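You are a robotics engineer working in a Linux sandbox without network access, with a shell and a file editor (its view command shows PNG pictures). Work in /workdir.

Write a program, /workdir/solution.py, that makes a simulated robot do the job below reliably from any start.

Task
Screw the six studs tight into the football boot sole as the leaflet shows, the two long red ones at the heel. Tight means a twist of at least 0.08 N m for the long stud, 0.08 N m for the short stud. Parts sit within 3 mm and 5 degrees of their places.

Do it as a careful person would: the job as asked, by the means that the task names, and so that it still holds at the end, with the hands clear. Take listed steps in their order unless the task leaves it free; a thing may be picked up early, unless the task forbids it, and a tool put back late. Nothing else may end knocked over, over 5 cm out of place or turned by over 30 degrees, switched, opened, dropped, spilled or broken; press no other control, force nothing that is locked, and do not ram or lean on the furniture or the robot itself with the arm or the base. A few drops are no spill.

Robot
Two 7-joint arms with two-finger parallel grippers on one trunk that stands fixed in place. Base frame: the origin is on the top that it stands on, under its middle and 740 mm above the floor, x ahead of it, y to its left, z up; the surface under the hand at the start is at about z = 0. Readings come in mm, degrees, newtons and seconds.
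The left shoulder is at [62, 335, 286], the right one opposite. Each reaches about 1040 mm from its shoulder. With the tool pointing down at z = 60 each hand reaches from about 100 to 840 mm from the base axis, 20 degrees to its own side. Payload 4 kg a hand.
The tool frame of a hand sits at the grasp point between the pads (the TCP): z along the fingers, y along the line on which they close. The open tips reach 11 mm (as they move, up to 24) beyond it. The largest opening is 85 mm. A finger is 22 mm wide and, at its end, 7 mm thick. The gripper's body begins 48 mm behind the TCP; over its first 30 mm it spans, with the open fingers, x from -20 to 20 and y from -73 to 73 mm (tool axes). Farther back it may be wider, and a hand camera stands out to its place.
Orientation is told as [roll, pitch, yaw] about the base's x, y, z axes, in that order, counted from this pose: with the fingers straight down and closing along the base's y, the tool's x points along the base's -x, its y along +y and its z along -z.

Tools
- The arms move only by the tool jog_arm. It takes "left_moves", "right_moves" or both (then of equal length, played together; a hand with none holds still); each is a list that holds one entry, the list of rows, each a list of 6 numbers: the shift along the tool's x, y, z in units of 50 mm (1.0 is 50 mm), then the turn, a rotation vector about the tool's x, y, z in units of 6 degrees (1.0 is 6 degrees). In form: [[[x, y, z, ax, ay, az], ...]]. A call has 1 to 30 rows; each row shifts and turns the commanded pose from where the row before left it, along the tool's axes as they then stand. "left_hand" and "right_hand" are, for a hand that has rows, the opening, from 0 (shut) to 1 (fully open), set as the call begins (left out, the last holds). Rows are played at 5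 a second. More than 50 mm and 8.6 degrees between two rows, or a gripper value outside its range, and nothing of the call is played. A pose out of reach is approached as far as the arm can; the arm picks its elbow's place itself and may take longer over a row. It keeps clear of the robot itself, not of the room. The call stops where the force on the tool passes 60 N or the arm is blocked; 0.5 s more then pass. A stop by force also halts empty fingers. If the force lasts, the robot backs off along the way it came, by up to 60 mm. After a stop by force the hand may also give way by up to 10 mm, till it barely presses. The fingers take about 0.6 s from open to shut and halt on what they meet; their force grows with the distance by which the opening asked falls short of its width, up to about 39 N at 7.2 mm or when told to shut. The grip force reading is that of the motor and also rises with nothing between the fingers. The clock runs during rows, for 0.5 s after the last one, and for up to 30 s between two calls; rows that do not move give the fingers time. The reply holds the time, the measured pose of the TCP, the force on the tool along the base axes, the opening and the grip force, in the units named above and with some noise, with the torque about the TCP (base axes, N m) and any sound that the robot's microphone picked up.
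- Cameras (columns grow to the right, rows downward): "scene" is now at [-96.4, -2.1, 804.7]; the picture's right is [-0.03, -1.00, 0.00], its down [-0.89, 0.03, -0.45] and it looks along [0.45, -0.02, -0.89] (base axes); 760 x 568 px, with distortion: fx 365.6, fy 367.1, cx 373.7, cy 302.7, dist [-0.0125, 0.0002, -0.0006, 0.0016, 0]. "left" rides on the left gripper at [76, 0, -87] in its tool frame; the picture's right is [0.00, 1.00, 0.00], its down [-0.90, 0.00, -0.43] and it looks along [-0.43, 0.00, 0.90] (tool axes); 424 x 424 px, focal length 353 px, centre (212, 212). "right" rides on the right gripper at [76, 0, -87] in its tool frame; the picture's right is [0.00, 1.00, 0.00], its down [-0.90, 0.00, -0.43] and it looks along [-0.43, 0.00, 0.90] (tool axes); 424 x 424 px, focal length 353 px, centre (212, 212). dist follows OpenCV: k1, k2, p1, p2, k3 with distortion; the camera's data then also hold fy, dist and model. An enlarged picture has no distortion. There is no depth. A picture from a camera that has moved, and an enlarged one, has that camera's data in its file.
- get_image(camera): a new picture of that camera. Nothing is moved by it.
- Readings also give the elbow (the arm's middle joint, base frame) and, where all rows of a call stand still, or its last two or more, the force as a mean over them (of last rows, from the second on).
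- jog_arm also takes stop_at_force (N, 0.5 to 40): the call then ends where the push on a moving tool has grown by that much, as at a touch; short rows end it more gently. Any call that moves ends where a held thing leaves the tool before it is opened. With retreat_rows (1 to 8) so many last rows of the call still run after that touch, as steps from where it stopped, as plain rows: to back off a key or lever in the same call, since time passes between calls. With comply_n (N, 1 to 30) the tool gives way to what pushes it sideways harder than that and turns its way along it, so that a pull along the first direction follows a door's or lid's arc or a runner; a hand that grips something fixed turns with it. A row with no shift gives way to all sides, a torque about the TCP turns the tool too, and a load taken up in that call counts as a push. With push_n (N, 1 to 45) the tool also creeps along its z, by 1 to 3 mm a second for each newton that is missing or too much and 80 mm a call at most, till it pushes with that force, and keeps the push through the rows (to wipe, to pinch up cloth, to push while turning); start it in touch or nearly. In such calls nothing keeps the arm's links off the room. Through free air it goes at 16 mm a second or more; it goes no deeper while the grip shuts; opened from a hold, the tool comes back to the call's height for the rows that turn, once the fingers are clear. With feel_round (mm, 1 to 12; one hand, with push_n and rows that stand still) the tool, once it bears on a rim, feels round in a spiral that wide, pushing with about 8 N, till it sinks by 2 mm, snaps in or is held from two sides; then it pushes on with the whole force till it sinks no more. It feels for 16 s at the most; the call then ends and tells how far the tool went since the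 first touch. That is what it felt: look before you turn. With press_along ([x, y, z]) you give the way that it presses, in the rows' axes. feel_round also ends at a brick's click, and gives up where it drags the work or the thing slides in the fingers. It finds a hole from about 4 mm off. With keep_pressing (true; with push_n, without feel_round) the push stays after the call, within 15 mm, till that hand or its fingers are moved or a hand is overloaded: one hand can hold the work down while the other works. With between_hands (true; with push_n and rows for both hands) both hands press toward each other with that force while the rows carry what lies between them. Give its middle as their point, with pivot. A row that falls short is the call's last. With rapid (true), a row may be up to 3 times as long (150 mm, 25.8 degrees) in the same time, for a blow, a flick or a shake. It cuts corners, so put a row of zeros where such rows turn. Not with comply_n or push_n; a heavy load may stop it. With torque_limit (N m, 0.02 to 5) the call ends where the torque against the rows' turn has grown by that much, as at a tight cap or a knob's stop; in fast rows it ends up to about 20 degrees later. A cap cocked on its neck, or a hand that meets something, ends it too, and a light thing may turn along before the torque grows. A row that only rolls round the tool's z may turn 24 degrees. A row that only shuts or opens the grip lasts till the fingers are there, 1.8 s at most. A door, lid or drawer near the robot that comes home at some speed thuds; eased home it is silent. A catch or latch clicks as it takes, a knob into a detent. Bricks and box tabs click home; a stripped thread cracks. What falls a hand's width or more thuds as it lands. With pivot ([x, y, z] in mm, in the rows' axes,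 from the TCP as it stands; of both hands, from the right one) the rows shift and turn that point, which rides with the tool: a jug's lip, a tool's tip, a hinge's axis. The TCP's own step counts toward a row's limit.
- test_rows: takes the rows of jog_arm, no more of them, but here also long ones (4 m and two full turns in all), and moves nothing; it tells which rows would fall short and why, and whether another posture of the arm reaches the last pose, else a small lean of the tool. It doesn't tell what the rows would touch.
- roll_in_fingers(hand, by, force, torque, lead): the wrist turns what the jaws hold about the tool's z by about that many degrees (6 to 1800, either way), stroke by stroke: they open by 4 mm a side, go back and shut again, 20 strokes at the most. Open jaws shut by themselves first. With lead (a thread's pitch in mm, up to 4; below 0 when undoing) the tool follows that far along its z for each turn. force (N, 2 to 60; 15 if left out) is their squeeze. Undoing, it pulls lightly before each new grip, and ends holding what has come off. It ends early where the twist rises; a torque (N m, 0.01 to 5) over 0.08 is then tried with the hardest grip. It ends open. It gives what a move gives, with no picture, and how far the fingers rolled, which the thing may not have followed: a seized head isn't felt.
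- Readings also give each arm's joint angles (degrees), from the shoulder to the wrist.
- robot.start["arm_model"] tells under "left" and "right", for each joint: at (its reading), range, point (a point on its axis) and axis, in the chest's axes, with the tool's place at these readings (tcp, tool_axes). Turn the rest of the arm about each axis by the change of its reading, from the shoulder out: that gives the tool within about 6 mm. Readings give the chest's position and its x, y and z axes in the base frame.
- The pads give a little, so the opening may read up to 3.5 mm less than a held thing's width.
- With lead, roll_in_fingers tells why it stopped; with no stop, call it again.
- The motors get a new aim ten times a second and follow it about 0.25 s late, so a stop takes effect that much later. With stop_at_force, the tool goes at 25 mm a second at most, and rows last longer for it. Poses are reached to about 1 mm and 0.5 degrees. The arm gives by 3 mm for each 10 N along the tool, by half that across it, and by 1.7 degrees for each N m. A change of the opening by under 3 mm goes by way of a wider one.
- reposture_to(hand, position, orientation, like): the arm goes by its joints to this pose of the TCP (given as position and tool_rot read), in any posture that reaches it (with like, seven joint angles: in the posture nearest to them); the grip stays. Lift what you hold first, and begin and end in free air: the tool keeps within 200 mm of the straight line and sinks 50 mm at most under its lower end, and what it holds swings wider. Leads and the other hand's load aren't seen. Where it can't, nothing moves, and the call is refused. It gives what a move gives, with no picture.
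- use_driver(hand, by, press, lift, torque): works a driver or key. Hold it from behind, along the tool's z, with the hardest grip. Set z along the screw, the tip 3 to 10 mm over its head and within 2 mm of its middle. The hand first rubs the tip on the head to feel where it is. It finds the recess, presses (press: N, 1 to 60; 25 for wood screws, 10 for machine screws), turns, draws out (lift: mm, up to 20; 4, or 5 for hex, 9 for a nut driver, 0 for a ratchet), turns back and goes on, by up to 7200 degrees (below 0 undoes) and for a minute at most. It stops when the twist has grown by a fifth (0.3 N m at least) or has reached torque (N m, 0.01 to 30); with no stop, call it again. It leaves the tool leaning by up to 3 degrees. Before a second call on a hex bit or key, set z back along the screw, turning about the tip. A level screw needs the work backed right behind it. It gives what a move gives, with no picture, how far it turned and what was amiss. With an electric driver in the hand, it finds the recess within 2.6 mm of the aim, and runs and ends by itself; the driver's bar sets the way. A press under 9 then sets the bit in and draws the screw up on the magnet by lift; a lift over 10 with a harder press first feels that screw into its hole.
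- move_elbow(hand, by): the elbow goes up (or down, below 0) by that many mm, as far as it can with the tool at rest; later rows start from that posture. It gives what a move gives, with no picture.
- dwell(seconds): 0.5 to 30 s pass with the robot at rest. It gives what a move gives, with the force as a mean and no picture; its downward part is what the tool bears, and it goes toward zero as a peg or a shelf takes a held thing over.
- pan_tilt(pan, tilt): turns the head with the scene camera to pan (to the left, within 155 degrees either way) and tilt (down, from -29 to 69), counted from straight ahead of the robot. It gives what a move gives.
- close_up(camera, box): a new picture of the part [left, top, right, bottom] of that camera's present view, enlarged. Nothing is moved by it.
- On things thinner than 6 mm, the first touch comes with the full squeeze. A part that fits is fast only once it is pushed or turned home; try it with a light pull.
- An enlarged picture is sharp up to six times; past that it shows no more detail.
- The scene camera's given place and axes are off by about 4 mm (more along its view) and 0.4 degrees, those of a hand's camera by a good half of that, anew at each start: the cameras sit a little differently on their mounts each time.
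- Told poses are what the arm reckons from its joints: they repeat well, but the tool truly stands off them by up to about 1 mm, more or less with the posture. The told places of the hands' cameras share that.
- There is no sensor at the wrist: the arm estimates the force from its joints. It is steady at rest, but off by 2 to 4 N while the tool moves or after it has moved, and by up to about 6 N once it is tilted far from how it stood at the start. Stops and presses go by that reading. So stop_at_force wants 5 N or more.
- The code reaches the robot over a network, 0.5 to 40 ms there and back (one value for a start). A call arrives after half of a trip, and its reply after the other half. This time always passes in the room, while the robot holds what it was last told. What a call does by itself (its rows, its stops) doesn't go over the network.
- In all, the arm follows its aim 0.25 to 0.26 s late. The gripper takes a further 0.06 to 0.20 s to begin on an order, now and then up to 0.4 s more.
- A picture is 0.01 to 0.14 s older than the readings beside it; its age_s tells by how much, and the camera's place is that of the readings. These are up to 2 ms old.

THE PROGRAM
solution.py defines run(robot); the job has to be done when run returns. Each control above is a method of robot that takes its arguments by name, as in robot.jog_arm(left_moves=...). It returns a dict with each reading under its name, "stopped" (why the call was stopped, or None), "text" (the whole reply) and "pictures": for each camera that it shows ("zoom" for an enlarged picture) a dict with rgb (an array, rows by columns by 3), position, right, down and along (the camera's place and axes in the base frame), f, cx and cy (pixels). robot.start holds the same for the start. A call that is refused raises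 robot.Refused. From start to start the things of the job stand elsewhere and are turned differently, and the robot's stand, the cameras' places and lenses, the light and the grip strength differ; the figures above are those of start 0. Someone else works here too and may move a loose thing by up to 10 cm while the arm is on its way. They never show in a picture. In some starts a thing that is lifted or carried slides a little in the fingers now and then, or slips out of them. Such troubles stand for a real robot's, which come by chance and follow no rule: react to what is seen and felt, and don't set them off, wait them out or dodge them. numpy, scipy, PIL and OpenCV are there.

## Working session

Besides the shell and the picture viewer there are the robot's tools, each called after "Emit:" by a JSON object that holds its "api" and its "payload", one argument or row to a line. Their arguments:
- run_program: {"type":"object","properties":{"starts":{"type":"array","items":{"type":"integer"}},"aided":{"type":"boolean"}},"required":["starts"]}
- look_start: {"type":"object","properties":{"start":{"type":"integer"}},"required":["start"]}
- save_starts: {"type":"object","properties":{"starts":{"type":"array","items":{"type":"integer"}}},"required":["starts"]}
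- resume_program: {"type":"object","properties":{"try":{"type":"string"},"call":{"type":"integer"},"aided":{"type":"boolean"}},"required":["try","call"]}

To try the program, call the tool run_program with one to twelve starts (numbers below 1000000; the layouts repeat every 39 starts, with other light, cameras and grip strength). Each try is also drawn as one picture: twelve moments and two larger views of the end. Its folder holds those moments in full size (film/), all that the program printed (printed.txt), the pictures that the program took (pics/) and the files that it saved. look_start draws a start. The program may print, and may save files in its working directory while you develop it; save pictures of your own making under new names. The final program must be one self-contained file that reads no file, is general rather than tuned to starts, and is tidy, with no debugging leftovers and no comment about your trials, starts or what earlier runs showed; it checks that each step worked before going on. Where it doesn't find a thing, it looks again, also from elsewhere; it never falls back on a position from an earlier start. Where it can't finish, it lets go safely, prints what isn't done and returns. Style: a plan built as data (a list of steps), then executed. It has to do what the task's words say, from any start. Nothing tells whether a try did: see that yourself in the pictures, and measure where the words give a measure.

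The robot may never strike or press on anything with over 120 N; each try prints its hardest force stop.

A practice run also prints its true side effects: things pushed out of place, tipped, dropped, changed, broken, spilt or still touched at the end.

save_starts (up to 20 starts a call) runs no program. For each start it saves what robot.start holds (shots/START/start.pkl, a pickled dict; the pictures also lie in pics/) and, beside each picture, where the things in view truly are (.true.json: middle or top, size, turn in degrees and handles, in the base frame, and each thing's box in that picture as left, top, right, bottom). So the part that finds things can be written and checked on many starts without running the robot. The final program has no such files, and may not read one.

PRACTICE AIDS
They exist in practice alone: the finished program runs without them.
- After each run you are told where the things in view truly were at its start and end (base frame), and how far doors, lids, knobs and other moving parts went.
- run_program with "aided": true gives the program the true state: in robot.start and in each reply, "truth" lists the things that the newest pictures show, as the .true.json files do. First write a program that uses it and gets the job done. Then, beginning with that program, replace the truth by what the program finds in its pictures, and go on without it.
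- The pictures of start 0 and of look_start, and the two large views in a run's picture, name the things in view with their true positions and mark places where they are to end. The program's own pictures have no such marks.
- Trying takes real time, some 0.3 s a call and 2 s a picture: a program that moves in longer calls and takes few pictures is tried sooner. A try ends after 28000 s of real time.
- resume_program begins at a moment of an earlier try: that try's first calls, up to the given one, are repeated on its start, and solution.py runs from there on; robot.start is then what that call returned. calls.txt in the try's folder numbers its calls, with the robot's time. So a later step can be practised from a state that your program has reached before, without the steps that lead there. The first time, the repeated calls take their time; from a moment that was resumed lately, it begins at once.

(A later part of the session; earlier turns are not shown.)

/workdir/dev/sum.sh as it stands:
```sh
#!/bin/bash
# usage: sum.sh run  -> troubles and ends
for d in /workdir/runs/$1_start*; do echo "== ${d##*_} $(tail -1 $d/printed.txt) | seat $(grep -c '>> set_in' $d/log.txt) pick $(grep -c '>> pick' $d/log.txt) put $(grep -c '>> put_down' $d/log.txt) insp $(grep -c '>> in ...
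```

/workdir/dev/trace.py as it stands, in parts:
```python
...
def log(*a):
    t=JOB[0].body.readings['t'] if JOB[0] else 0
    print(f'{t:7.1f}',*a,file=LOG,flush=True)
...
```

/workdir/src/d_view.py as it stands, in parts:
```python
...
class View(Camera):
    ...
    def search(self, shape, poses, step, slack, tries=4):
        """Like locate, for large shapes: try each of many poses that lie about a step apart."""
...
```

```bash
cd /workdir && dev/sum.sh 015 140 14; for s in 1; do grep -n -B8 -A4 'fingers shut' runs/015_start$s/log.txt | cut -c1-190 | head -90; done
```

```text
== start1 end 536.5 [] 189 MB 103 cpu | seat 4 pick 11 put 0 insp 12
   54.5 !! the fingers shut to 0.0 mm, not on a stud
   60.2 !! the right hand fell short
  140.5 !! the fingers shut to 8.4 mm, not on a stud
  146.4 !! the right hand fell short
  245.2    repo l [370.7 214.3 134. ] heard: thud stopped (left hand): the held thing left the tool; the commanded pose is now the measured 
  245.2 !! the left arm did not arrive: stopped (left hand): the held thing left the tool; the commanded pose is now the measured one
  277.9 !! the left hand was stopped: stopped in row 6 (left hand): the held thing left the tool; the commanded pose is now the measured one
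  308.8 !! the fingers shut to 0.0 mm, not on a stud
  313.2 !! the left hand fell short
  347.8 !! the fingers shut to 0.0 mm, not on a stud
  352.3 !! the left hand fell short
  363.4 !! reposture_to was refused: it found no way there; nothing moved
  363.4    REFUSED left [  0. -15.  -0.  45.   0.  90.  -0.] [-7. 27.  0. 99.  0. 54.  7.]
  408.9 !! the fingers shut to 0.0 mm, not on a stud
== start11 end 538.4 [] 187 MB 91 cpu | seat 9 pick 7 put 1 insp 11
   60.9 !! reposture_to was refused: it found no way there; nothing moved
   60.9    REFUSED right [ 44.  22.  -3. 120.  26.  47.  51.] [ 27.  33. -14.  96.  80. -17.   0.]
   63.8 !! reposture_to was refused: it found no way there; nothing moved
   63.8    REFUSED right [ 34.  24. -13. 108.  57.   9.  30.] [  7.  66. -15.  84. 133. -91. -30.]
   63.8 !! reposture_to was refused: it found no way there; nothing moved
   63.8    REFUSED right [ 34.  24. -13. 108.  57.   9.  30.] [  5.  62. -15.  90. 122. -86. -33.]
   63.8 !! reposture_to was refused: it found no way there; nothing moved
   63.8    REFUSED right [ 34.  24. -13. 108.  57.   9.  30.] [  6.  56. -12.  93. 137. -93. -13.]
  294.4 !! the left arm has no free way
  463.8 !! reposture_to was refused: it found no way there; nothing moved
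  463.8    REFUSED left [ 58.  42.   3.  85. -86. -20.  25.] [ 53.  21.   9. 101. -45.  48.   4.]
  463.8 !! reposture_to was refused: it found no way there; nothing moved
  463.8    REFUSED left [ 58.  42.   3.  85. -86. -20.  25.] [ 29.  30.  -1. 106. -31.  66. -17.]
  463.8 !! reposture_to was refused: it found no way there; nothing moved
== start12 end 509.0 [] 190 MB 48 cpu | seat 9 pick 9 put 0 insp 11
   49.2 !! the left arm did not arrive: stopped (left hand): the held thing left the tool; the commanded pose is now the measured one
  209.2 !! the fingers shut to 0.0 mm, not on a stud
  417.1 !! the socket 'toe 2' is not where it was
  431.7 !! the socket 'toe 2' is not where it was
  438.5    repo r [ 322.7 -324.6  174.5] heard: thud stops so far: 1, the hardest at 60 N stopped (right hand): the held thing left the tool
  438.5 !! the right arm did not arrive: stopped (right hand): the held thing left the tool; the commanded pose is now the measured one
== start15 end 696.3 [] 187 MB 120 cpu | seat 4 pick 14 put 2 insp 15
   58.9 !! the stud is not where it was
  103.9 !! the fingers shut to 0.0 mm, not on a stud
  108.3 !! the left hand fell short
  403.3 !! the fingers shut to 0.0 mm, not on a stud
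  409.5 !! the right hand fell short
  446.6 !! the fingers shut to 0.0 mm, not on a stud
  486.5 !! the fingers shut to 8.4 mm, not on a stud
  492.8 !! the right hand fell short
  524.1 !! the fingers shut to 9.2 mm, not on a stud
  530.2 !! the right hand fell short
  635.8 !! the fingers shut to 0.0 mm, not on a stud
  641.6 !! the right hand fell short
  678.7 !! the fingers shut to 0.0 mm, not on a stud
== start2 end 648.8 [] 187 MB 76 cpu | seat 8 pick 9 put 0 insp 30
  102.4 !! the stud is not where it was
  146.6 !! the right arm did not arrive: stopped (right hand): the held thing left the tool; the commanded pose is now the measured one
  325.1 !! no hand can get there
  510.0 !! the right hand was stopped: stopped in row 4 (right hand): the force on the tool changed by as much as was asked; the commanded p
== start23 end 1328.9 [] 188 MB 352 cpu | seat 6 pick 20 put 1 insp 62
  211.8 !! the fingers shut to 0.0 mm, not on a stud
  290.3 !! no hand can get there
  331.6 !! no hand can get there
  370.0 !! no hand can get there
  406.3 !! no hand can get there
  434.3 !! reposture_to was refused: it found no way there; nothing moved
  434.3    REFUSED left [  0. -15.   0.  45.   0.  90.   0.] [ -3. -14.   5.  71. -37.  37.  11.]
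  447.1 !! no hand can get there
  488.9 !! no hand can get there
  516.4 !! reposture_to was refused: it found no way there; nothing moved
  516.4    REFUSED left [ -1. -15.  -0.  44.  -0.  90.   0.] [-14. -10.  -8.  70. -68.  14. -17.]
  535.9 !! no hand can get there
  581.0 !! no hand can get there
  616.7 !! no hand can get there
== start24 end 779.3 [] 190 MB 153 cpu | seat 7 pick 14 put 2 insp 18
  133.0 !! no hand can get there
  280.4 !! the fingers shut to 0.0 mm, not on a stud
  284.9 !! the left hand fell short
  331.9 !! the fingers shut to 0.0 mm, not on a stud
  336.5 !! the left hand fell short
  354.7 !! no hand can get there
  390.2 !! no hand can get there
  549.6 !! the fingers shut to 0.0 mm, not on a stud
  690.2 !! no hand can get there
== start26 end 389.0 [] 188 MB 49 cpu | seat 7 pick 6 put 0 insp 7
  263.4 !! reposture_to was refused: it found no way there; nothing moved
  263.4    REFUSED left [ 43.  24. -16. 120. -83. -17. -10.] [ 41.  21.  -8. 121. -17.  65.  -9.]
  263.4 !! reposture_to was refused: it found no way there; nothing moved
  263.4    REFUSED left [ 43.  24. -16. 120. -83. -17. -10.] [ 50.  24.   1. 115. -30.  58.   3.]
  263.4 !! reposture_to was refused: it found no way there; nothing moved
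  263.4    REFUSED left [ 43.  24. -16. 120. -83. -17. -10.] [ 38.  13. -19. 121. -48.  40. -28.]
  263.4 !! reposture_to was refused: it found no way there; nothing moved
  263.4    REFUSED left [ 43.  24. -16. 120. -83. -17. -10.] [ 42.  21. -11. 120. -35.  28.  -6.]
  263.4 !! reposture_to was refused: it found no way there; nothing moved
  263.4    REFUSED left [ 43.  24. -16. 120. -83. -17. -10.] [ 56.  16.  10. 116. -33.  47.  -8.]
  263.4 !! the left arm refuses every way
  265.4 !! reposture_to was refused: it found no way there; nothing moved
  265.4    REFUSED left [ 43.  24. -16. 120. -83. -17. -10.] [  1.   5.   0. 130.   0.  45. -81.]
  265.4 !! reposture_to was refused: it found no way there; nothing moved
== start33 end 454.9 [] 202 MB 230 cpu | seat 12 pick 2 put 12 insp 3
  140.3 !! reposture_to was refused: it found no way there; nothing moved
  140.3    REFUSED left [ 12.  21.  -1. 128. -87. -34.  -1.] [ 22.   9.  -2. 124. -48.   4. -15.]
  140.3 !! reposture_to was refused: it found no way there; nothing moved
  140.3    REFUSED left [ 12.  21.  -1. 128. -87. -34.  -1.] [ 33.  16.   8. 128. -42.  46. -35.]
  151.4 !! no hand can get there
  158.7 !! no hand can get there
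  178.6 !! no hand can get there
  197.9 !! no hand can get there
  215.8 !! no hand can get there
  235.8 !! no hand can get there
  254.6 !! no hand can get there
  274.8 !! no hand can get there
  297.5 !! no hand can get there
  318.6 !! no hand can get there
== start37 end 886.8 [] 187 MB 167 cpu | seat 6 pick 12 put 3 insp 28
  287.1 !! reposture_to was refused: it found no way there; nothing moved
  287.1    REFUSED right [  30.   22.  -18.  135. -115.  -56.  -17.] [ 44.  22.  -9. 126. -58.  -7. -63.]
  291.1 !! reposture_to was refused: it found no way there; nothing moved
  291.1    REFUSED right [ 48.  21. -13. 125. -62. -12. -53.] [ 66.  20.  -8. 115. -10.  31. -88.]
  395.2 !! reposture_to was refused: it found no way there; nothing moved
  395.2    REFUSED right [ 32.  21.   0. 110.   0.  49. -32.] [-12.  35.  -4. 119.  79. -45. -20.]
  414.9 !! the fingers shut to 0.0 mm, not on a stud
  546.5 !! the fingers shut to 0.0 mm, not on a stud
  782.4 !! the fingers shut to 0.0 mm, not on a stud
== start6 end 891.6 [] 188 MB 209 cpu | seat 9 pick 17 put 0 insp 23
  192.1 !! the fingers shut to 8.4 mm, not on a stud
  198.0 !! the right hand fell short
  254.5 !! the socket 'middle 2' is not where it was
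  268.7 !! the socket 'middle 2' is not where it was
  282.9 !! reposture_to was refused: it found no way there; nothing moved
  282.9    REFUSED left [ 18.  18. -16. 113. -54.  -6.  74.] [  40.   31.  -29.   97. -111.  -58.   30.]
  282.9 !! reposture_to was refused: it found no way there; nothing moved
  282.9    REFUSED left [ 18.  18. -16. 113. -54.  -6.  74.] [  50.   37.  -34.   97. -125.  -78.   17.]
  282.9 !! reposture_to was refused: it found no way there; nothing moved
  282.9    REFUSED left [ 18.  18. -16. 113. -54.  -6.  74.] [  37.   38.  -19.  100. -132.  -73.   16.]
  282.9 !! reposture_to was refused: it found no way there; nothing moved
  282.9    REFUSED left [ 18.  18. -16. 113. -54.  -6.  74.] [  39.   28.  -27.   95. -117.  -66.   13.]
  294.1 !! the socket 'middle 2' is not where it was
  300.9 !! reposture_to was refused: it found no way there; nothing moved
== start7 end 546.1 [] 188 MB 218 cpu | seat 1 pick 14 put 0 insp 16
   43.3 !! the stud is not where it was
  123.8 !! no hand can get there
  162.7 !! no hand can get there
  200.2 !! no hand can get there
  236.5 !! no hand can get there
  269.6 !! no hand can get there
  303.7 !! no hand can get there
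  342.2 !! no hand can get there
  380.5 !! no hand can get there
  413.1 !! no hand can get there
  446.1 !! no hand can get there
  481.3 !! no hand can get there
  519.3 !! no hand can get there
36-   42.0 >> pick
37-   42.0    stroke right 2.4 swing 0.0
38-   45.9    repo r [ 382.2 -338.6  132.1] tilt 17.4 F [-0.1, 0.7, 1.8] w 25.9  dq 0 q [-12.  25.   0. 114. -14.  55. -31.]
39-   49.5    jog_ r [ 382.6 -338.3   66.3] tilt 17.8 F [0.7, 0.9, 2.0] w 25.9 
40-   49.5    view 11 long 0.82 [ 369.19 -320.41   17.89] tilt 98.9 az -53 x 51.8 d [-0.58  0.74 -0.69] 0.0s
41-   51.5    jog_ r [ 381.4 -337.6   45.6] tilt 17.8 F [-0.7, 0.1, 2.7] w 25.9 
42-   52.8    jog_ r [ 382.6 -337.9   38.3] tilt 17.4 F [1.3, 1.4, 2.2] w 25.9 
43-   54.5    jog_ r [ 385.6 -339.5   44.8] tilt 17.2 F [3.4, -1.3, 16.3] w 0.0 
44:   54.5 !! the fingers shut to 0.0 mm, not on a stud
45-   54.5 >> recover
46-   55.9    jog_ l [376.1 328.6 809.6] tilt 60.0 F [0.9, 3.6, 1.0] w 26.4 
47-   58.1    jog_ r [ 385.8 -339.6   44.8] tilt 17.2 F [0.2, 0.9, 0.6] w 25.9 
48-   60.2    jog_ r [ 383.6 -337.6  125.2] tilt 17.5 F [-0.3, 1.7, 1.1] w 25.9 
--
120-  128.2 >> pick
121-  128.2    stroke right 3.9 swing 0.0
122-  131.9    repo r [ 382.4 -335.5  131.7] tilt 17.8 F [0.8, 0.2, 1.8] w 25.9  dq 1 q [-12.  25.   1. 114. -15.  55. -32.]
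123-  135.4    jog_ r [ 382.1 -336.2   66.6] tilt 17.8 F [1.0, 0.0, 0.8] w 25.9 
124-  135.4    view 27 long 0.81 [ 369.7  -317.2    17.94] tilt 98.9 az -56 x 49.6 d [-0.59  0.91 -0.64] 0.0s
125-  137.5    jog_ r [ 381.8 -335.3   46.1] tilt 17.4 F [0.9, 0.4, 2.0] w 25.9 
126-  139.0    jog_ r [ 382.1 -334.9   38.2] tilt 17.8 F [2.0, -1.7, 1.6] w 25.9 
127-  140.5    jog_ r [ 383.2 -336.4   44.5] tilt 17.7 F [0.0, -1.1, 16.1] w 8.4 
128:  140.5 !! the fingers shut to 8.4 mm, not on a stud
129-  140.5 >> recover
130-  141.9    jog_ l [375.7 328.7 809.6] tilt 60.1 F [-0.1, 3.1, 0.3] w 25.7 
131-  144.2    jog_ r [ 383.5 -336.5   45.8] tilt 17.8 F [1.4, 0.5, 1.2] w 25.9 
132-  146.4    jog_ r [ 382.3 -335.   123.9] tilt 17.8 F [2.0, 0.3, 1.7] w 25.9 
--
291-  291.8    stroke left 5.4 swing 0.0
292-  298.8    repo l [507.5 416.5 152.3] tilt 24.1 F [-0.9, 2.0, 0.1] w 25.9  dq 2 q [ 15.  23.  42. 123. -60.  29. -92.]
293-  299.8    repo l [486.5 397.6 132.1] tilt 22.3 F [-1.5, 1.1, 0.5] w 25.9  dq 1 q [ 20.  24.  45. 127. -66.  29. -97.]
294-  303.8    jog_ l [486.2 397.7  55.6] tilt 22.2 F [0.1, 0.0, 1.6] w 25.9 
295-  303.8    view 60 short 0.73 [509.77 394.97  10.05] tilt 102.5 az 174 x -75.5 d [ 0.47 -0.13  0.49] 0.0s
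296-  305.8    jog_ l [487.7 397.3  36.2] tilt 21.7 F [-0.3, -0.1, -0.7] w 25.9 
297-  307.3    jog_ l [487.8 397.9  27.9] tilt 22.3 F [-0.6, 0.3, -0.5] w 25.9 
298-  308.8    jog_ l [487.9 399.8  34.9] tilt 22.9 F [-4.6, 3.1, 14.8] w 0.0 
299:  308.8 !! the fingers shut to 0.0 mm, not on a stud
300-  308.8 >> recover
301-  310.9    jog_ l [488.1 399.7  34.4] tilt 22.9 F [-0.9, 0.7, 0.5] w 25.9 
302-  313.2    jog_ l [488.3 397.8 124.6] tilt 22.5 F [-0.3, 2.5, -1.6] w 25.9 
303-  313.2 !! the left hand fell short
--
331-  330.9    stroke left 7.0 swing 0.0
332-  335.6    repo l [475.7 306.5 168.9] tilt 22.1 F [-0.2, 0.1, 0.7] w 25.9  dq 1 q [  7.  21.  25. 116. -43.  48. -43.]
333-  338.9    repo l [489.7 398.8 131.8] tilt 22.1 F [-0.9, 2.7, -0.5] w 25.9  dq 2 q [ 29.  29.  58. 127. -70.  36. -95.]
334-  342.9    jog_ l [489.1 397.8  56.4] tilt 22.0 F [-1.3, 0.6, -0.5] w 25.9 
335-  342.9    view 67 short 0.72 [512.65 396.33  10.01] tilt 102.5 az 176 x -73.8 d [ 0.6  -0.1   0.45] 0.1s
336-  344.9    jog_ l [490.8 398.1  35.4] tilt 22.5 F [-1.0, 1.0, -1.3] w 25.9 
337-  346.2    jog_ l [490.2 398.   27.7] tilt 22.0 F [-1.3, 1.2, -1.0] w 25.9 
338-  347.8    jog_ l [490.2 396.   35.5] tilt 22.6 F [-7.1, -2.5, 16.4] w 0.0 
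339:  347.8 !! the fingers shut to 0.0 mm, not on a stud
340-  347.8 >> recover
341-  350.0    jog_ l [490.5 396.   35.4] tilt 22.7 F [-1.2, 0.8, -0.3] w 25.9 
342-  352.3    jog_ l [490.6 398.2 124.5] tilt 22.2 F [-1.2, 1.0, 1.3] w 25.9 
343-  352.3 !! the left hand fell short
--
376-  372.6    stroke left 8.4 swing 0.0
377-  396.3    repo l [525.2 403.2 154.6] tilt 17.3 F [-1.2, 1.0, 0.7] w 25.9  dq 0 q [  1.  25.  24. 111. -36.  39. -41.]
378-  399.9    repo l [492.2 397.9 132.1] tilt 22.1 F [0.8, -0.1, 0.1] w 25.9  dq 0 q [ 20.  25.  45. 126. -65.  30. -99.]
379-  403.9    jog_ l [491.6 397.8  56.2] tilt 22.2 F [-0.8, 1.3, -0.7] w 25.9 
380-  403.9    view 74 short 0.74 [514.86 395.67   9.8 ] tilt 102.5 az 174 x -75.3 d [0.61 0.33 0.24] 0.0s
381-  405.9    jog_ l [492.2 397.6  35.8] tilt 22.1 F [0.6, 1.2, -0.1] w 25.9 
382-  407.2    jog_ l [491.9 398.2  28. ] tilt 22.2 F [0.0, 1.1, 0.4] w 25.9 
383-  408.9    jog_ l [491.1 400.2  35.1] tilt 22.6 F [-6.2, 3.1, 16.2] w 0.0 
384:  408.9 !! the fingers shut to 0.0 mm, not on a stud
385-  408.9 >> recover
386-  411.2    jog_ l [491.1 400.3  35.2] tilt 22.6 F [-0.5, 2.0, -0.3] w 25.9 
387-  413.5    jog_ l [492.9 398.3 124.6] tilt 22.2 F [-0.8, 1.5, -0.9] w 25.9 
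388-  413.5 !! the left hand fell short
--
418-  431.6    stroke left 3.6 swing 0.0
419-  454.1    repo l [454.6 468.9 140.4] tilt 4.7 F [-0.6, 0.3, 0.2] w 25.9  dq 1 q [  2.  28.  26. 106. -10.  49.  41.]
420-  456.3    repo l [497.6 398.1 131.7] tilt 12.2 F [-2.1, 0.3, -0.5] w 25.9  dq 3 q [ 19.  28.  42. 116. -40.  38.  54.]
421-  460.2    jog_ l [495.6 397.2  56.4] tilt 12.1 F [-1.9, 0.5, 0.8] w 25.9 
422-  460.2    view 81 short 0.73 [516.28 395.99   9.89] tilt 102.2 az 175 x -75.1 d [0.67 0.09 0.34] 0.0s
423-  462.2    jog_ l [497.9 398.1  37. ] tilt 12.1 F [-1.8, -0.3, 0.2] w 25.9 
424-  463.5    jog_ l [496.8 397.6  29.7] tilt 12.1 F [-0.9, -0.7, 0.6] w 25.9 
425-  465.2    jog_ l [497.  397.4  36.3] tilt 12.6 F [-5.1, 0.0, 12.7] w 7.9 
426:  465.2 !! the fingers shut to 7.9 mm, not on a stud
427-  465.2 >> recover
428-  467.9    jog_ l [497.2 397.1  37.2] tilt 12.6 F [-1.2, 0.5, -0.4] w 25.9 
429-  470.2    jog_ l [498.2 397.7 123.4] tilt 12.1 F [-0.5, -0.6, -0.9] w 25.9 
430-  470.2 !! the left hand fell short
--
461-  486.2    stroke left 9.9 swing 0.0
462-  509.8    repo l [531.2 452.4 148.6] tilt 19.4 F [-1.3, 0.7, -1.2] w 25.9  dq 1 q [ 16.  28.  44. 114. -45.  32. -62.]
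463-  512.3    repo l [494.2 397.2 132.1] tilt 22.2 F [-0.5, 1.0, 0.8] w 25.9  dq 2 q [ 29.  30.  58. 126. -71.  36. -96.]
464-  516.2    jog_ l [495.  397.7  56.4] tilt 22.1 F [-1.5, 0.7, 0.1] w 25.9 
465-  516.2    view 88 short 0.76 [517.73 395.79  10.07] tilt 102.6 az 176 x -73.6 d [0.79 0.39 0.51] 0.0s
466-  518.3    jog_ l [495.  397.3  36.1] tilt 22.1 F [-1.0, 1.4, -0.2] w 25.9 
```

```bash
cd /workdir && cat > dev/picks.py <<'E'
import sys,re,glob
for d in sorted(sum([glob.glob(f'/workdir/runs/{a}_start*') for a in sys.argv[1:]],[])):
    L=open(d+'/log.txt').read().split('\n')
    for i,l in enumerate(L):
        if 'planned' in l:
            rest=[]
            for m in L[i+1:]:
                if '>> recover' in m or '>> set_in' in m or '>> put_down' in m or '>> seat' in m: break
                rest.append(m)
            v=[m for m in rest if ' view ' in m]
            if not v: continue
            k=rest.index(v[0]); js=[m for m in rest[k:] if 'jog_' in m]
            tilt=float(re.search(r'tilt ([\d.]+)',v[0]).group(1))
            if tilt<8: continue
            def g(m): 
                r=re.search(r'\[(.*?)\] tilt ([\d.]+) F \[(.*?)\] w ([\d.]+)',m); return float(r[1].split()[2]),float(r[2]),float(r[3].split(',')[2]),float(r[4])
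            s=''
            if len(js)>=3: a,b=g(js[1]),g(js[2]); s=f'tt {a[1]:.0f} z {a[0]} dz {b[0]-a[0]:.1f} F {a[2]} {b[2]} w {b[3]}'
            ld=[m for m in rest if '   load' in m]
            print(d.split('start')[1],v[0].split()[2],v[0].split()[3],f'tilt {tilt:.0f}',l.split('planned')[1],'|',s,'|',ld[0].split('load')[1] if ld else 'FAIL')
E
python3 dev/picks.py 015
```

```text
1 11 long tilt 99  right 2.4 [-14.29  -0.    25.47] slant 80.0 spin 0.0 | tt 17 z 38.3 dz 6.5 F 2.2 16.3 w 0.0 | FAIL
1 27 long tilt 99  right 3.9 [-14.29   0.    25.47] slant 80.0 spin 60.0 | tt 18 z 38.2 dz 6.3 F 1.6 16.1 w 8.4 | FAIL
1 34 long tilt 99  right 5.5 [-14.29   0.    25.47] slant 80.0 spin 0.0 | tt 18 z 38.1 dz 1.4 F 1.0 3.0 w 15.6 |  [-14.1    0.71  26.6 ] slant 82.5 side -0.9
1 52 short tilt 36  left 2.1 [-4.   -0.   29.51] slant 25.0 spin 30.0 | tt 15 z 33.3 dz 0.2 F -0.2 0.7 w 14.9 |  [-4.23 -0.11 30.11] slant 23.6 side 0.4
1 60 short tilt 102  left 5.4 [-14.29   0.    25.47] slant 80.0 spin 0.0 | tt 22 z 27.9 dz 7.0 F -0.5 14.8 w 0.0 | FAIL
1 67 short tilt 102  left 7.0 [-14.29   0.    25.47] slant 80.0 spin 0.0 | tt 22 z 27.7 dz 7.8 F -1.0 16.4 w 0.0 | FAIL
1 74 short tilt 102  left 8.4 [-14.29   0.    25.47] slant 80.0 spin 0.0 | tt 22 z 28.0 dz 7.1 F 0.4 16.2 w 0.0 | FAIL
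1 81 short tilt 102  left 3.6 [14.5   0.   22.97] slant -90.0 spin 60.0 | tt 12 z 29.7 dz 6.6 F 0.6 12.7 w 7.9 | FAIL
1 88 short tilt 103  left 9.9 [-14.29   0.    25.47] slant 80.0 spin 60.0 | tt 22 z 27.3 dz 6.0 F -0.7 13.5 w 8.4 | FAIL
11 11 long tilt 99  right 2.7 [-14.29   0.    25.47] slant 80.0 spin 60.0 | tt 18 z 38.5 dz 1.2 F -0.3 4.0 w 15.6 |  [-13.81  -0.97  26.45] slant 81.2 side 1.6
11 29 short tilt 102  left 8.8 [ 0.88 -0.   29.6 ] slant -45.0 spin 60.0 | tt 57 z 24.8 dz -0.1 F 0.2 0.0 w 16.8 |  [ 1.64 -0.1  29.22] slant -46.1 side 0.8
11 64 short tilt 102  left 2.8 [-14.56   0.    21.7 ] slant 95.0 spin 60.0 | tt 7 z 38.5 dz -0.1 F -1.3 -1.2 w 16.8 |  [-14.49   0.18  20.35] slant 94.9 side -0.0
11 69 short tilt 102  left 5.4 [-1.68  0.   29.47] slant -40.0 spin 60.0 | tt 62 z 25.1 dz 0.0 F 0.2 0.2 w 16.8 |  [-1.36  0.35 30.03] slant -40.6 side -0.7
12 18 long tilt 98  left 4.5 [ 2.83 -0.   31.55] slant -45.0 spin 60.0 | tt 53 z 26.5 dz 0.1 F 0.3 0.6 w 16.7 |  [ 3.09  0.33 31.27] slant -45.0 side -1.5
12 38 short tilt 102  right 5.8 [-14.29   0.    25.47] slant 80.0 spin 0.0 | tt 22 z 27.5 dz 6.7 F 0.6 1.9 w 0.0 | FAIL
12 56 short tilt 102  right 7.1 [ 0.88  0.   29.6 ] slant -45.0 spin 60.0 | tt 58 z 24.8 dz -0.1 F 0.0 0.5 w 16.7 |  [ 1.39 -0.26 29.15] slant -45.1 side 0.7
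12 74 short tilt 44  right 2.5 [-11.88   0.    28.36] slant 35.0 spin 0.0 | tt 13 z 41.9 dz 0.0 F 0.0 0.3 w 16.7 |  [-12.36   0.2   28.65] slant 34.9 side -1.9
12 90 short tilt 102  right 6.8 [ 0.88  0.   29.6 ] slant -45.0 spin 60.0 | tt 57 z 33.8 dz -0.1 F 0.1 0.0 w 16.7 |  [ 1.5   0.2  29.29] slant -45.3 side -0.2
15 17 long tilt 98  left 7.4 [-6.61  0.   30.02] slant 60.0 spin 0.0 | tt 39 z 29.4 dz 5.0 F -0.8 11.3 w 0.0 | FAIL
15 24 long tilt 98  left 5.8 [ 2.83  0.   31.55] slant -45.0 spin 60.0 | tt 52 z 26.6 dz -0.1 F -2.8 -3.4 w 16.8 |  [ 4.   -0.98 30.94] slant -49.2 side 1.0
15 62 short tilt 180  right 7.6 [-6.44  0.   18.27] slant -110.0 spin 30.0 | tt 70 z 26.9 dz 0.0 F 3.5 3.8 w 18.8 |  [-6.66 -0.17 19.02] slant -110.2 side -0.5
15 67 short tilt 102  right 3.7 [-14.58  -0.    24.24] slant 85.0 spin 60.0 | tt 17 z 28.8 dz 7.3 F 1.5 17.8 w 0.0 | FAIL
15 74 short tilt 102  right 5.2 [ 0.88  0.   29.6 ] slant -45.0 spin 60.0 | tt 57 z 24.7 dz 0.0 F 3.8 3.6 w 0.0 | FAIL
15 81 short tilt 102  right 3.7 [-14.58   0.    24.24] slant 85.0 spin 60.0 | tt 17 z 28.6 dz 5.1 F 2.5 12.7 w 8.4 | FAIL
15 88 short tilt 102  right 6.7 [-14.58  -0.    24.24] slant 85.0 spin 60.0 | tt 17 z 29.0 dz 4.4 F 1.9 13.5 w 9.2 | FAIL
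15 95 short tilt 102  right 2.5 [14.56  0.   21.7 ] slant -95.0 spin 60.0 | tt 7 z 29.6 dz 1.3 F 0.8 4.0 w 15.6 |  [15.22 -0.82 23.47] slant -92.5 side -0.1
15 100 short tilt 102  right 3.9 [-14.58  -0.    24.24] slant 85.0 spin 60.0 | tt 17 z 28.4 dz 6.9 F 2.8 16.6 w 0.0 | FAIL
15 107 short tilt 102  right 5.2 [ 0.88  0.   29.6 ] slant -45.0 spin 60.0 | tt 57 z 24.8 dz -0.1 F 2.0 2.6 w 0.0 | FAIL
2 10 long tilt 98  right 6.2 [-0.07 -0.   31.39] slant -40.0 spin 60.0 | tt 58 z 25.6 dz -0.1 F -0.5 -0.4 w 16.7 |  [-0.17 -0.07 30.92] slant -39.9 side -0.4
2 26 long tilt 98  right 4.3 [-14.15   0.    26.71] slant 75.0 spin 60.0 | tt 23 z 28.1 dz 0.1 F 0.1 -0.2 w 16.7 |  [-14.39  -0.2   26.21] slant 75.5 side 0.5
2 66 long tilt 94  left 5.0 [-13.52   0.    28.1 ] slant 75.0 spin 30.0 | tt 20 z 31.4 dz -0.1 F 1.1 1.1 w 14.9 |  [-14.7    0.31  28.75] slant 74.8 side -0.1
23 38 short tilt 102  left 7.2 [ 0.88 -0.   29.6 ] slant -45.0 spin 60.0 | tt 58 z 24.7 dz 0.0 F -2.6 -2.3 w 0.0 | FAIL
23 114 short tilt 180  left 7.6 [-6.44  0.   18.27] slant -110.0 spin 30.0 | tt 70 z 25.8 dz 0.3 F -1.4 -2.6 w 18.3 |  [-5.84 -0.42 18.83] slant -110.4 side -0.6
23 119 short tilt 102  left 6.5 [ 0.88  0.   29.6 ] slant -45.0 spin 60.0 | tt 57 z 25.1 dz -0.1 F -3.4 -3.6 w 16.7 |  [ 1.25 -0.15 29.42] slant -45.7 side -0.3
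23 128 short tilt 102  right 5.7 [ 0.88  0.   29.6 ] slant -45.0 spin 60.0 | tt 58 z 24.5 dz 0.1 F -1.0 -1.7 w 0.0 | FAIL
23 211 short tilt 102  left 6.2 [ 0.88  0.   29.6 ] slant -45.0 spin 60.0 | tt 58 z 24.7 dz -0.1 F -2.3 -3.0 w 16.7 |  [ 1.06 -0.34 29.55] slant -44.6 side 0.5
24 19 long tilt 94  right 2.7 [-14.03   0.    26.95] slant 80.0 spin 30.0 | tt 16 z 41.4 dz 0.2 F 0.4 0.8 w 14.8 |  [-13.8    0.44  27.87] slant 80.4 side 0.3
24 54 short tilt 102  left 5.3 [-14.29   0.    25.47] slant 80.0 spin 60.0 | tt 22 z 27.5 dz 5.0 F 0.4 8.0 w 0.0 | FAIL
24 63 short tilt 102  left 6.7 [-14.29   0.    25.47] slant 80.0 spin 60.0 | tt 22 z 27.4 dz 6.3 F 0.5 12.5 w 0.0 | FAIL
24 84 short tilt 102  right 2.9 [-14.76   0.    20.35] slant 100.0 spin 60.0 | tt 2 z 29.2 dz 0.0 F 1.6 2.0 w 16.7 |  [-14.6    0.03  20.24] slant 100.1 side -0.2
24 90 short tilt 102  left 5.1 [ 0.88 -0.   29.6 ] slant -45.0 spin 60.0 | tt 57 z 25.2 dz 0.1 F -0.6 -0.9 w 0.0 | FAIL
24 97 short tilt 35  left 3.4 [ 3.17  0.   31.27] slant -25.0 spin 30.0 | tt 24 z 33.7 dz 0.0 F 0.4 0.0 w 14.8 |  [ 2.92 -0.38 31.16] slant -25.0 side 3.4
24 108 short tilt 102  left 7.7 [ 0.88 -0.   29.6 ] slant -45.0 spin 60.0 | tt 58 z 24.1 dz 0.0 F -1.9 -1.8 w 16.7 |  [ 0.75  0.06 29.57] slant -44.7 side 0.1
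24 118 short tilt 102  left 6.4 [-2.11  0.   29.31] slant -35.0 spin 60.0 | tt 66 z 22.8 dz 0.0 F 1.7 1.1 w 16.7 |  [-1.53  0.27 30.23] slant -36.0 side -0.2
26 47 short tilt 102  left 7.7 [-2.11  0.   29.31] slant -35.0 spin 60.0 | tt 67 z 31.4 dz 0.0 F 3.7 3.4 w 16.7 |  [-1.73  0.24 29.52] slant -35.0 side -0.3
26 60 short tilt 102  left 8.9 [ 0.88  0.   29.6 ] slant -45.0 spin 60.0 | tt 57 z 25.1 dz -0.1 F 0.5 0.5 w 16.7 |  [ 0.98  0.23 29.37] slant -45.7 side -0.3
33 20 long tilt 180  left 5.1 [ 0.52  0.   18.17] slant -120.0 spin 0.0 | tt 60 z 27.6 dz 0.1 F -1.3 -0.6 w 18.8 |  [ 0.51 -0.16 19.56] slant -120.0 side 0.6
37 44 short tilt 43  right 2.9 [-9.    0.   27.97] slant -0.0 spin 30.0 | tt 43 z 41.8 dz -0.1 F 2.4 2.0 w 14.8 |  [-9.25  0.24 27.45] slant -0.6 side 0.6
37 55 short tilt 102  right 3.0 [-14.56   0.    21.7 ] slant 95.0 spin 60.0 | tt 8 z 29.1 dz 1.5 F 0.4 2.7 w 16.0 |  [-14.25   0.39  23.99] slant 92.0 side 0.1
37 60 short tilt 102  right 5.1 [-1.68 -0.   29.47] slant -40.0 spin 60.0 | tt 63 z 24.4 dz 0.0 F -3.4 -3.2 w 0.0 | FAIL
37 67 short tilt 102  right 3.0 [-14.56  -0.    21.7 ] slant 95.0 spin 60.0 | tt 7 z 29.2 dz 1.7 F 1.9 2.3 w 15.2 |  [-14.91   0.5   23.15] slant 93.3 side 0.5
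37 72 short tilt 102  right 5.1 [-1.68  0.   29.47] slant -40.0 spin 60.0 | tt 62 z 24.8 dz 0.4 F -2.9 -4.2 w 0.0 | FAIL
37 81 short tilt 102  right 2.7 [-14.76   0.    20.35] slant 100.0 spin 60.0 | tt 2 z 29.2 dz 1.5 F -0.1 3.3 w 16.0 |  [-15.37   0.15  22.69] slant 97.5 side 0.9
37 86 short tilt 102  right 6.1 [-2.11  0.   29.31] slant -35.0 spin 60.0 | tt 65 z 23.8 dz -0.1 F -3.0 -2.6 w 16.7 |  [-2.59  0.28 29.51] slant -37.2 side -0.6
37 103 short tilt 102  right 6.3 [-1.68  0.   29.47] slant -40.0 spin 60.0 | tt 62 z 24.6 dz 0.0 F -1.5 -3.2 w 0.0 | FAIL
37 114 short tilt 102  right 6.2 [-1.68  0.   29.47] slant -40.0 spin 60.0 | tt 62 z 24.6 dz 0.0 F -2.9 -2.9 w 16.7 |  [-1.85 -0.16 29.9 ] slant -39.9 side 0.5
6 38 short tilt 102  right 4.5 [-14.29   0.    25.47] slant 80.0 spin 60.0 | tt 22 z 36.6 dz 4.6 F -1.0 8.3 w 8.4 | FAIL
6 45 short tilt 51  left 3.3 [-13.26   0.    27.13] slant 45.0 spin 0.0 | tt 13 z 42.1 dz -0.1 F 1.2 1.3 w 16.8 |  [-13.74   0.13  27.82] slant 45.1 side 0.1
6 86 short tilt 102  left 5.8 [ 0.88  0.   29.6 ] slant -45.0 spin 60.0 | tt 57 z 34.1 dz -0.1 F 2.6 2.0 w 0.0 | FAIL
6 95 short tilt 99  right 7.4 [-2.62 -0.   31.19] slant -35.0 spin 60.0 | tt 64 z 34.7 dz 0.5 F 2.2 1.3 w 0.0 | FAIL
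6 104 short tilt 102  right 3.6 [-14.58   0.    24.24] slant 85.0 spin 60.0 | tt 17 z 37.4 dz 4.1 F -1.1 6.5 w 10.4 | FAIL
6 113 short tilt 102  right 5.4 [ 0.88  0.   29.6 ] slant -45.0 spin 60.0 | tt 57 z 34.4 dz 0.0 F -2.2 -0.8 w 0.0 | FAIL
```

```bash
cd /workdir && grep -n -B6 -A32 'REFUSED' runs/015_start26/log.txt | grep -v 'found no way' | cut -c1-170 | head -70; grep -h 'reposture' runs/015_start26/calls.txt | head -3 | cut -c1-400
```

```text
223-  246.9    jog_ l [259.3 462.2 124.6] tilt 67.3 F [0.6, -1.7, 1.2] w 16.7 
224-  246.9    route 4 2.8s
225-  246.9    route 4 9.3s
226-  258.4    repo l [249.2 284.2 263.1] tilt 61.2 F [1.5, -2.0, 2.1] w 16.7  dq 0 q [  43.   27.  -24.  119. -150.  -98.  -10.]
227-  263.4    repo l [416.2 -82.7 179.6] tilt 39.1 F [-1.2, 2.1, 0.1] w 16.7  dq 0 q [ 43.  24. -16. 120. -83. -17. -10.]
229:  263.4    REFUSED left [ 43.  24. -16. 120. -83. -17. -10.] [ 41.  21.  -8. 121. -17.  65.  -9.]
231:  263.4    REFUSED left [ 43.  24. -16. 120. -83. -17. -10.] [ 50.  24.   1. 115. -30.  58.   3.]
233:  263.4    REFUSED left [ 43.  24. -16. 120. -83. -17. -10.] [ 38.  13. -19. 121. -48.  40. -28.]
235:  263.4    REFUSED left [ 43.  24. -16. 120. -83. -17. -10.] [ 42.  21. -11. 120. -35.  28.  -6.]
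237:  263.4    REFUSED left [ 43.  24. -16. 120. -83. -17. -10.] [ 56.  16.  10. 116. -33.  47.  -8.]
238-  263.4 !! the left arm refuses every way
239-  263.4 >> recover
240-  265.4    jog_ r [ 375.9 -328.8  809.3] tilt 59.9 F [-4.8, -3.5, -0.2] w 25.6 
241-  265.4    stroke left 0.6 swing 0.0
243:  265.4    REFUSED left [ 43.  24. -16. 120. -83. -17. -10.] [  1.   5.   0. 130.   0.  45. -81.]
245:  265.4    REFUSED left [ 43.  24. -16. 120. -83. -17. -10.] [ 20.  16. -11. 123. -49.  23. -48.]
246-  267.7    repo l [ 329.2 -173.3  186. ] tilt 39.9 F [-0.1, 3.2, 0.0] w 16.7  dq 1 q [ 44.  26. -14. 115. -76.   7. -29.]
247-  272.7    repo l [318.8 324.1 174.2] tilt 0.2 F [1.4, -1.6, -1.8] w 16.7  dq 4 q [  5.   5.   4. 130.  -0.  45. -80.]
248-  272.7 >> survey
249-  273.8    view 50 sole 0.68 [229.59 131.5 ] 108.9
250-  273.8    view 51 sole 0.66 [229.53 131.57] 108.8
251-  273.8    view 52 sole 0.61 [229.54 131.4 ] 108.8
252-  273.8    view 51 boards [(0.86, array([ 198.91, -142.09]), np.float64(-4.2))]
253-  273.8    view 52 boards [(0.85, array([ 198.89, -142.03]), np.float64(-4.2))]
254-  273.8    view 50 spots []
255-  273.8    view 51 spots []
256-  273.8    view 52 spots [('short', 231, -293, 10)]
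257-  273.8 >> seat short toe
258-  273.8 >> set_in toe 2
259-  273.8    stroke left 2.0 swing 35.0
260-  280.5    repo l [188.2 204.2 131.2] tilt 34.9 F [-0.3, -1.1, -2.1] w 16.7  dq 1 q [ 21.  26.  -1. 126. -14.  61. -12.]
261-  282.1    jog_ l [187.7 203.6 114.2] tilt 35.0 F [0.0, -1.1, -1.6] w 16.7 
262-  282.1    view 53 short 0.66 [169.36 203.48  91.16] tilt 0.8 az 6 x -150.2 d [ 0.01 -0.08  0.16] 0.1s
263-  282.1    load [-1.81  0.32 29.39] slant -34.2 side -0.4
264-  282.1    view 54 socket 0.87 [168.24 203.17  58.16] tilt 0.0 az -63 x 0.0 d [-1.45 -0.65  0.16] 0.0s
265-  282.1    view 55 is_socket True toe 2 [0.12 0.16 0.13 0.14 0.15 0.54]
266-  284.3    jog_ l [186.3 203.6  98. ] tilt 34.2 F [-0.8, -2.0, -1.0] w 16.7 
267-  285.7    jog_ l [185.9 202.9  90. ] tilt 34.2 F [-0.4, -1.7, -0.8] w 16.7 
268-  285.7    view 56 short 0.63 [167.79 202.92  66.68] tilt 0.1 az -171 x -150.2 d [-0.1   0.16 -0.03] 0.1s
269-  285.7    load [-1.87  0.16 29.47] slant -34.3 side -0.3
270-  287.4    jog_ l [186.2 203.4  86.2] tilt 34.3 F [0.5, -1.3, 2.8] w 16.7 
271-  289.9    jog_ l [182.8 192.9  86.3] tilt 34.5 F [-0.4, -0.5, 4.4] w 16.7 
272-  291.5    jog_ l [183.1 192.5  85.8] tilt 34.5 F [0.6, -1.3, 0.3] w 25.6 
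273-  292.8    jog_ l [183.1 192.9 113.3] tilt 34.5 F [1.0, -1.1, -1.3] w 25.6 
274-  292.8    view 57 short 0.74 [168.12 203.47  62.86] tilt 0.2 az -167 x 54.6 d [0.01 0.3  2.36] 0.1s
275-  292.8 >> seat short toe
276-  292.8 >> inspect
277-  292.8    stroke right 1.0 swing 0.0
7 10.5 s reposture_to
9 19.6 s reposture_to
16 25.5 s reposture_to
```

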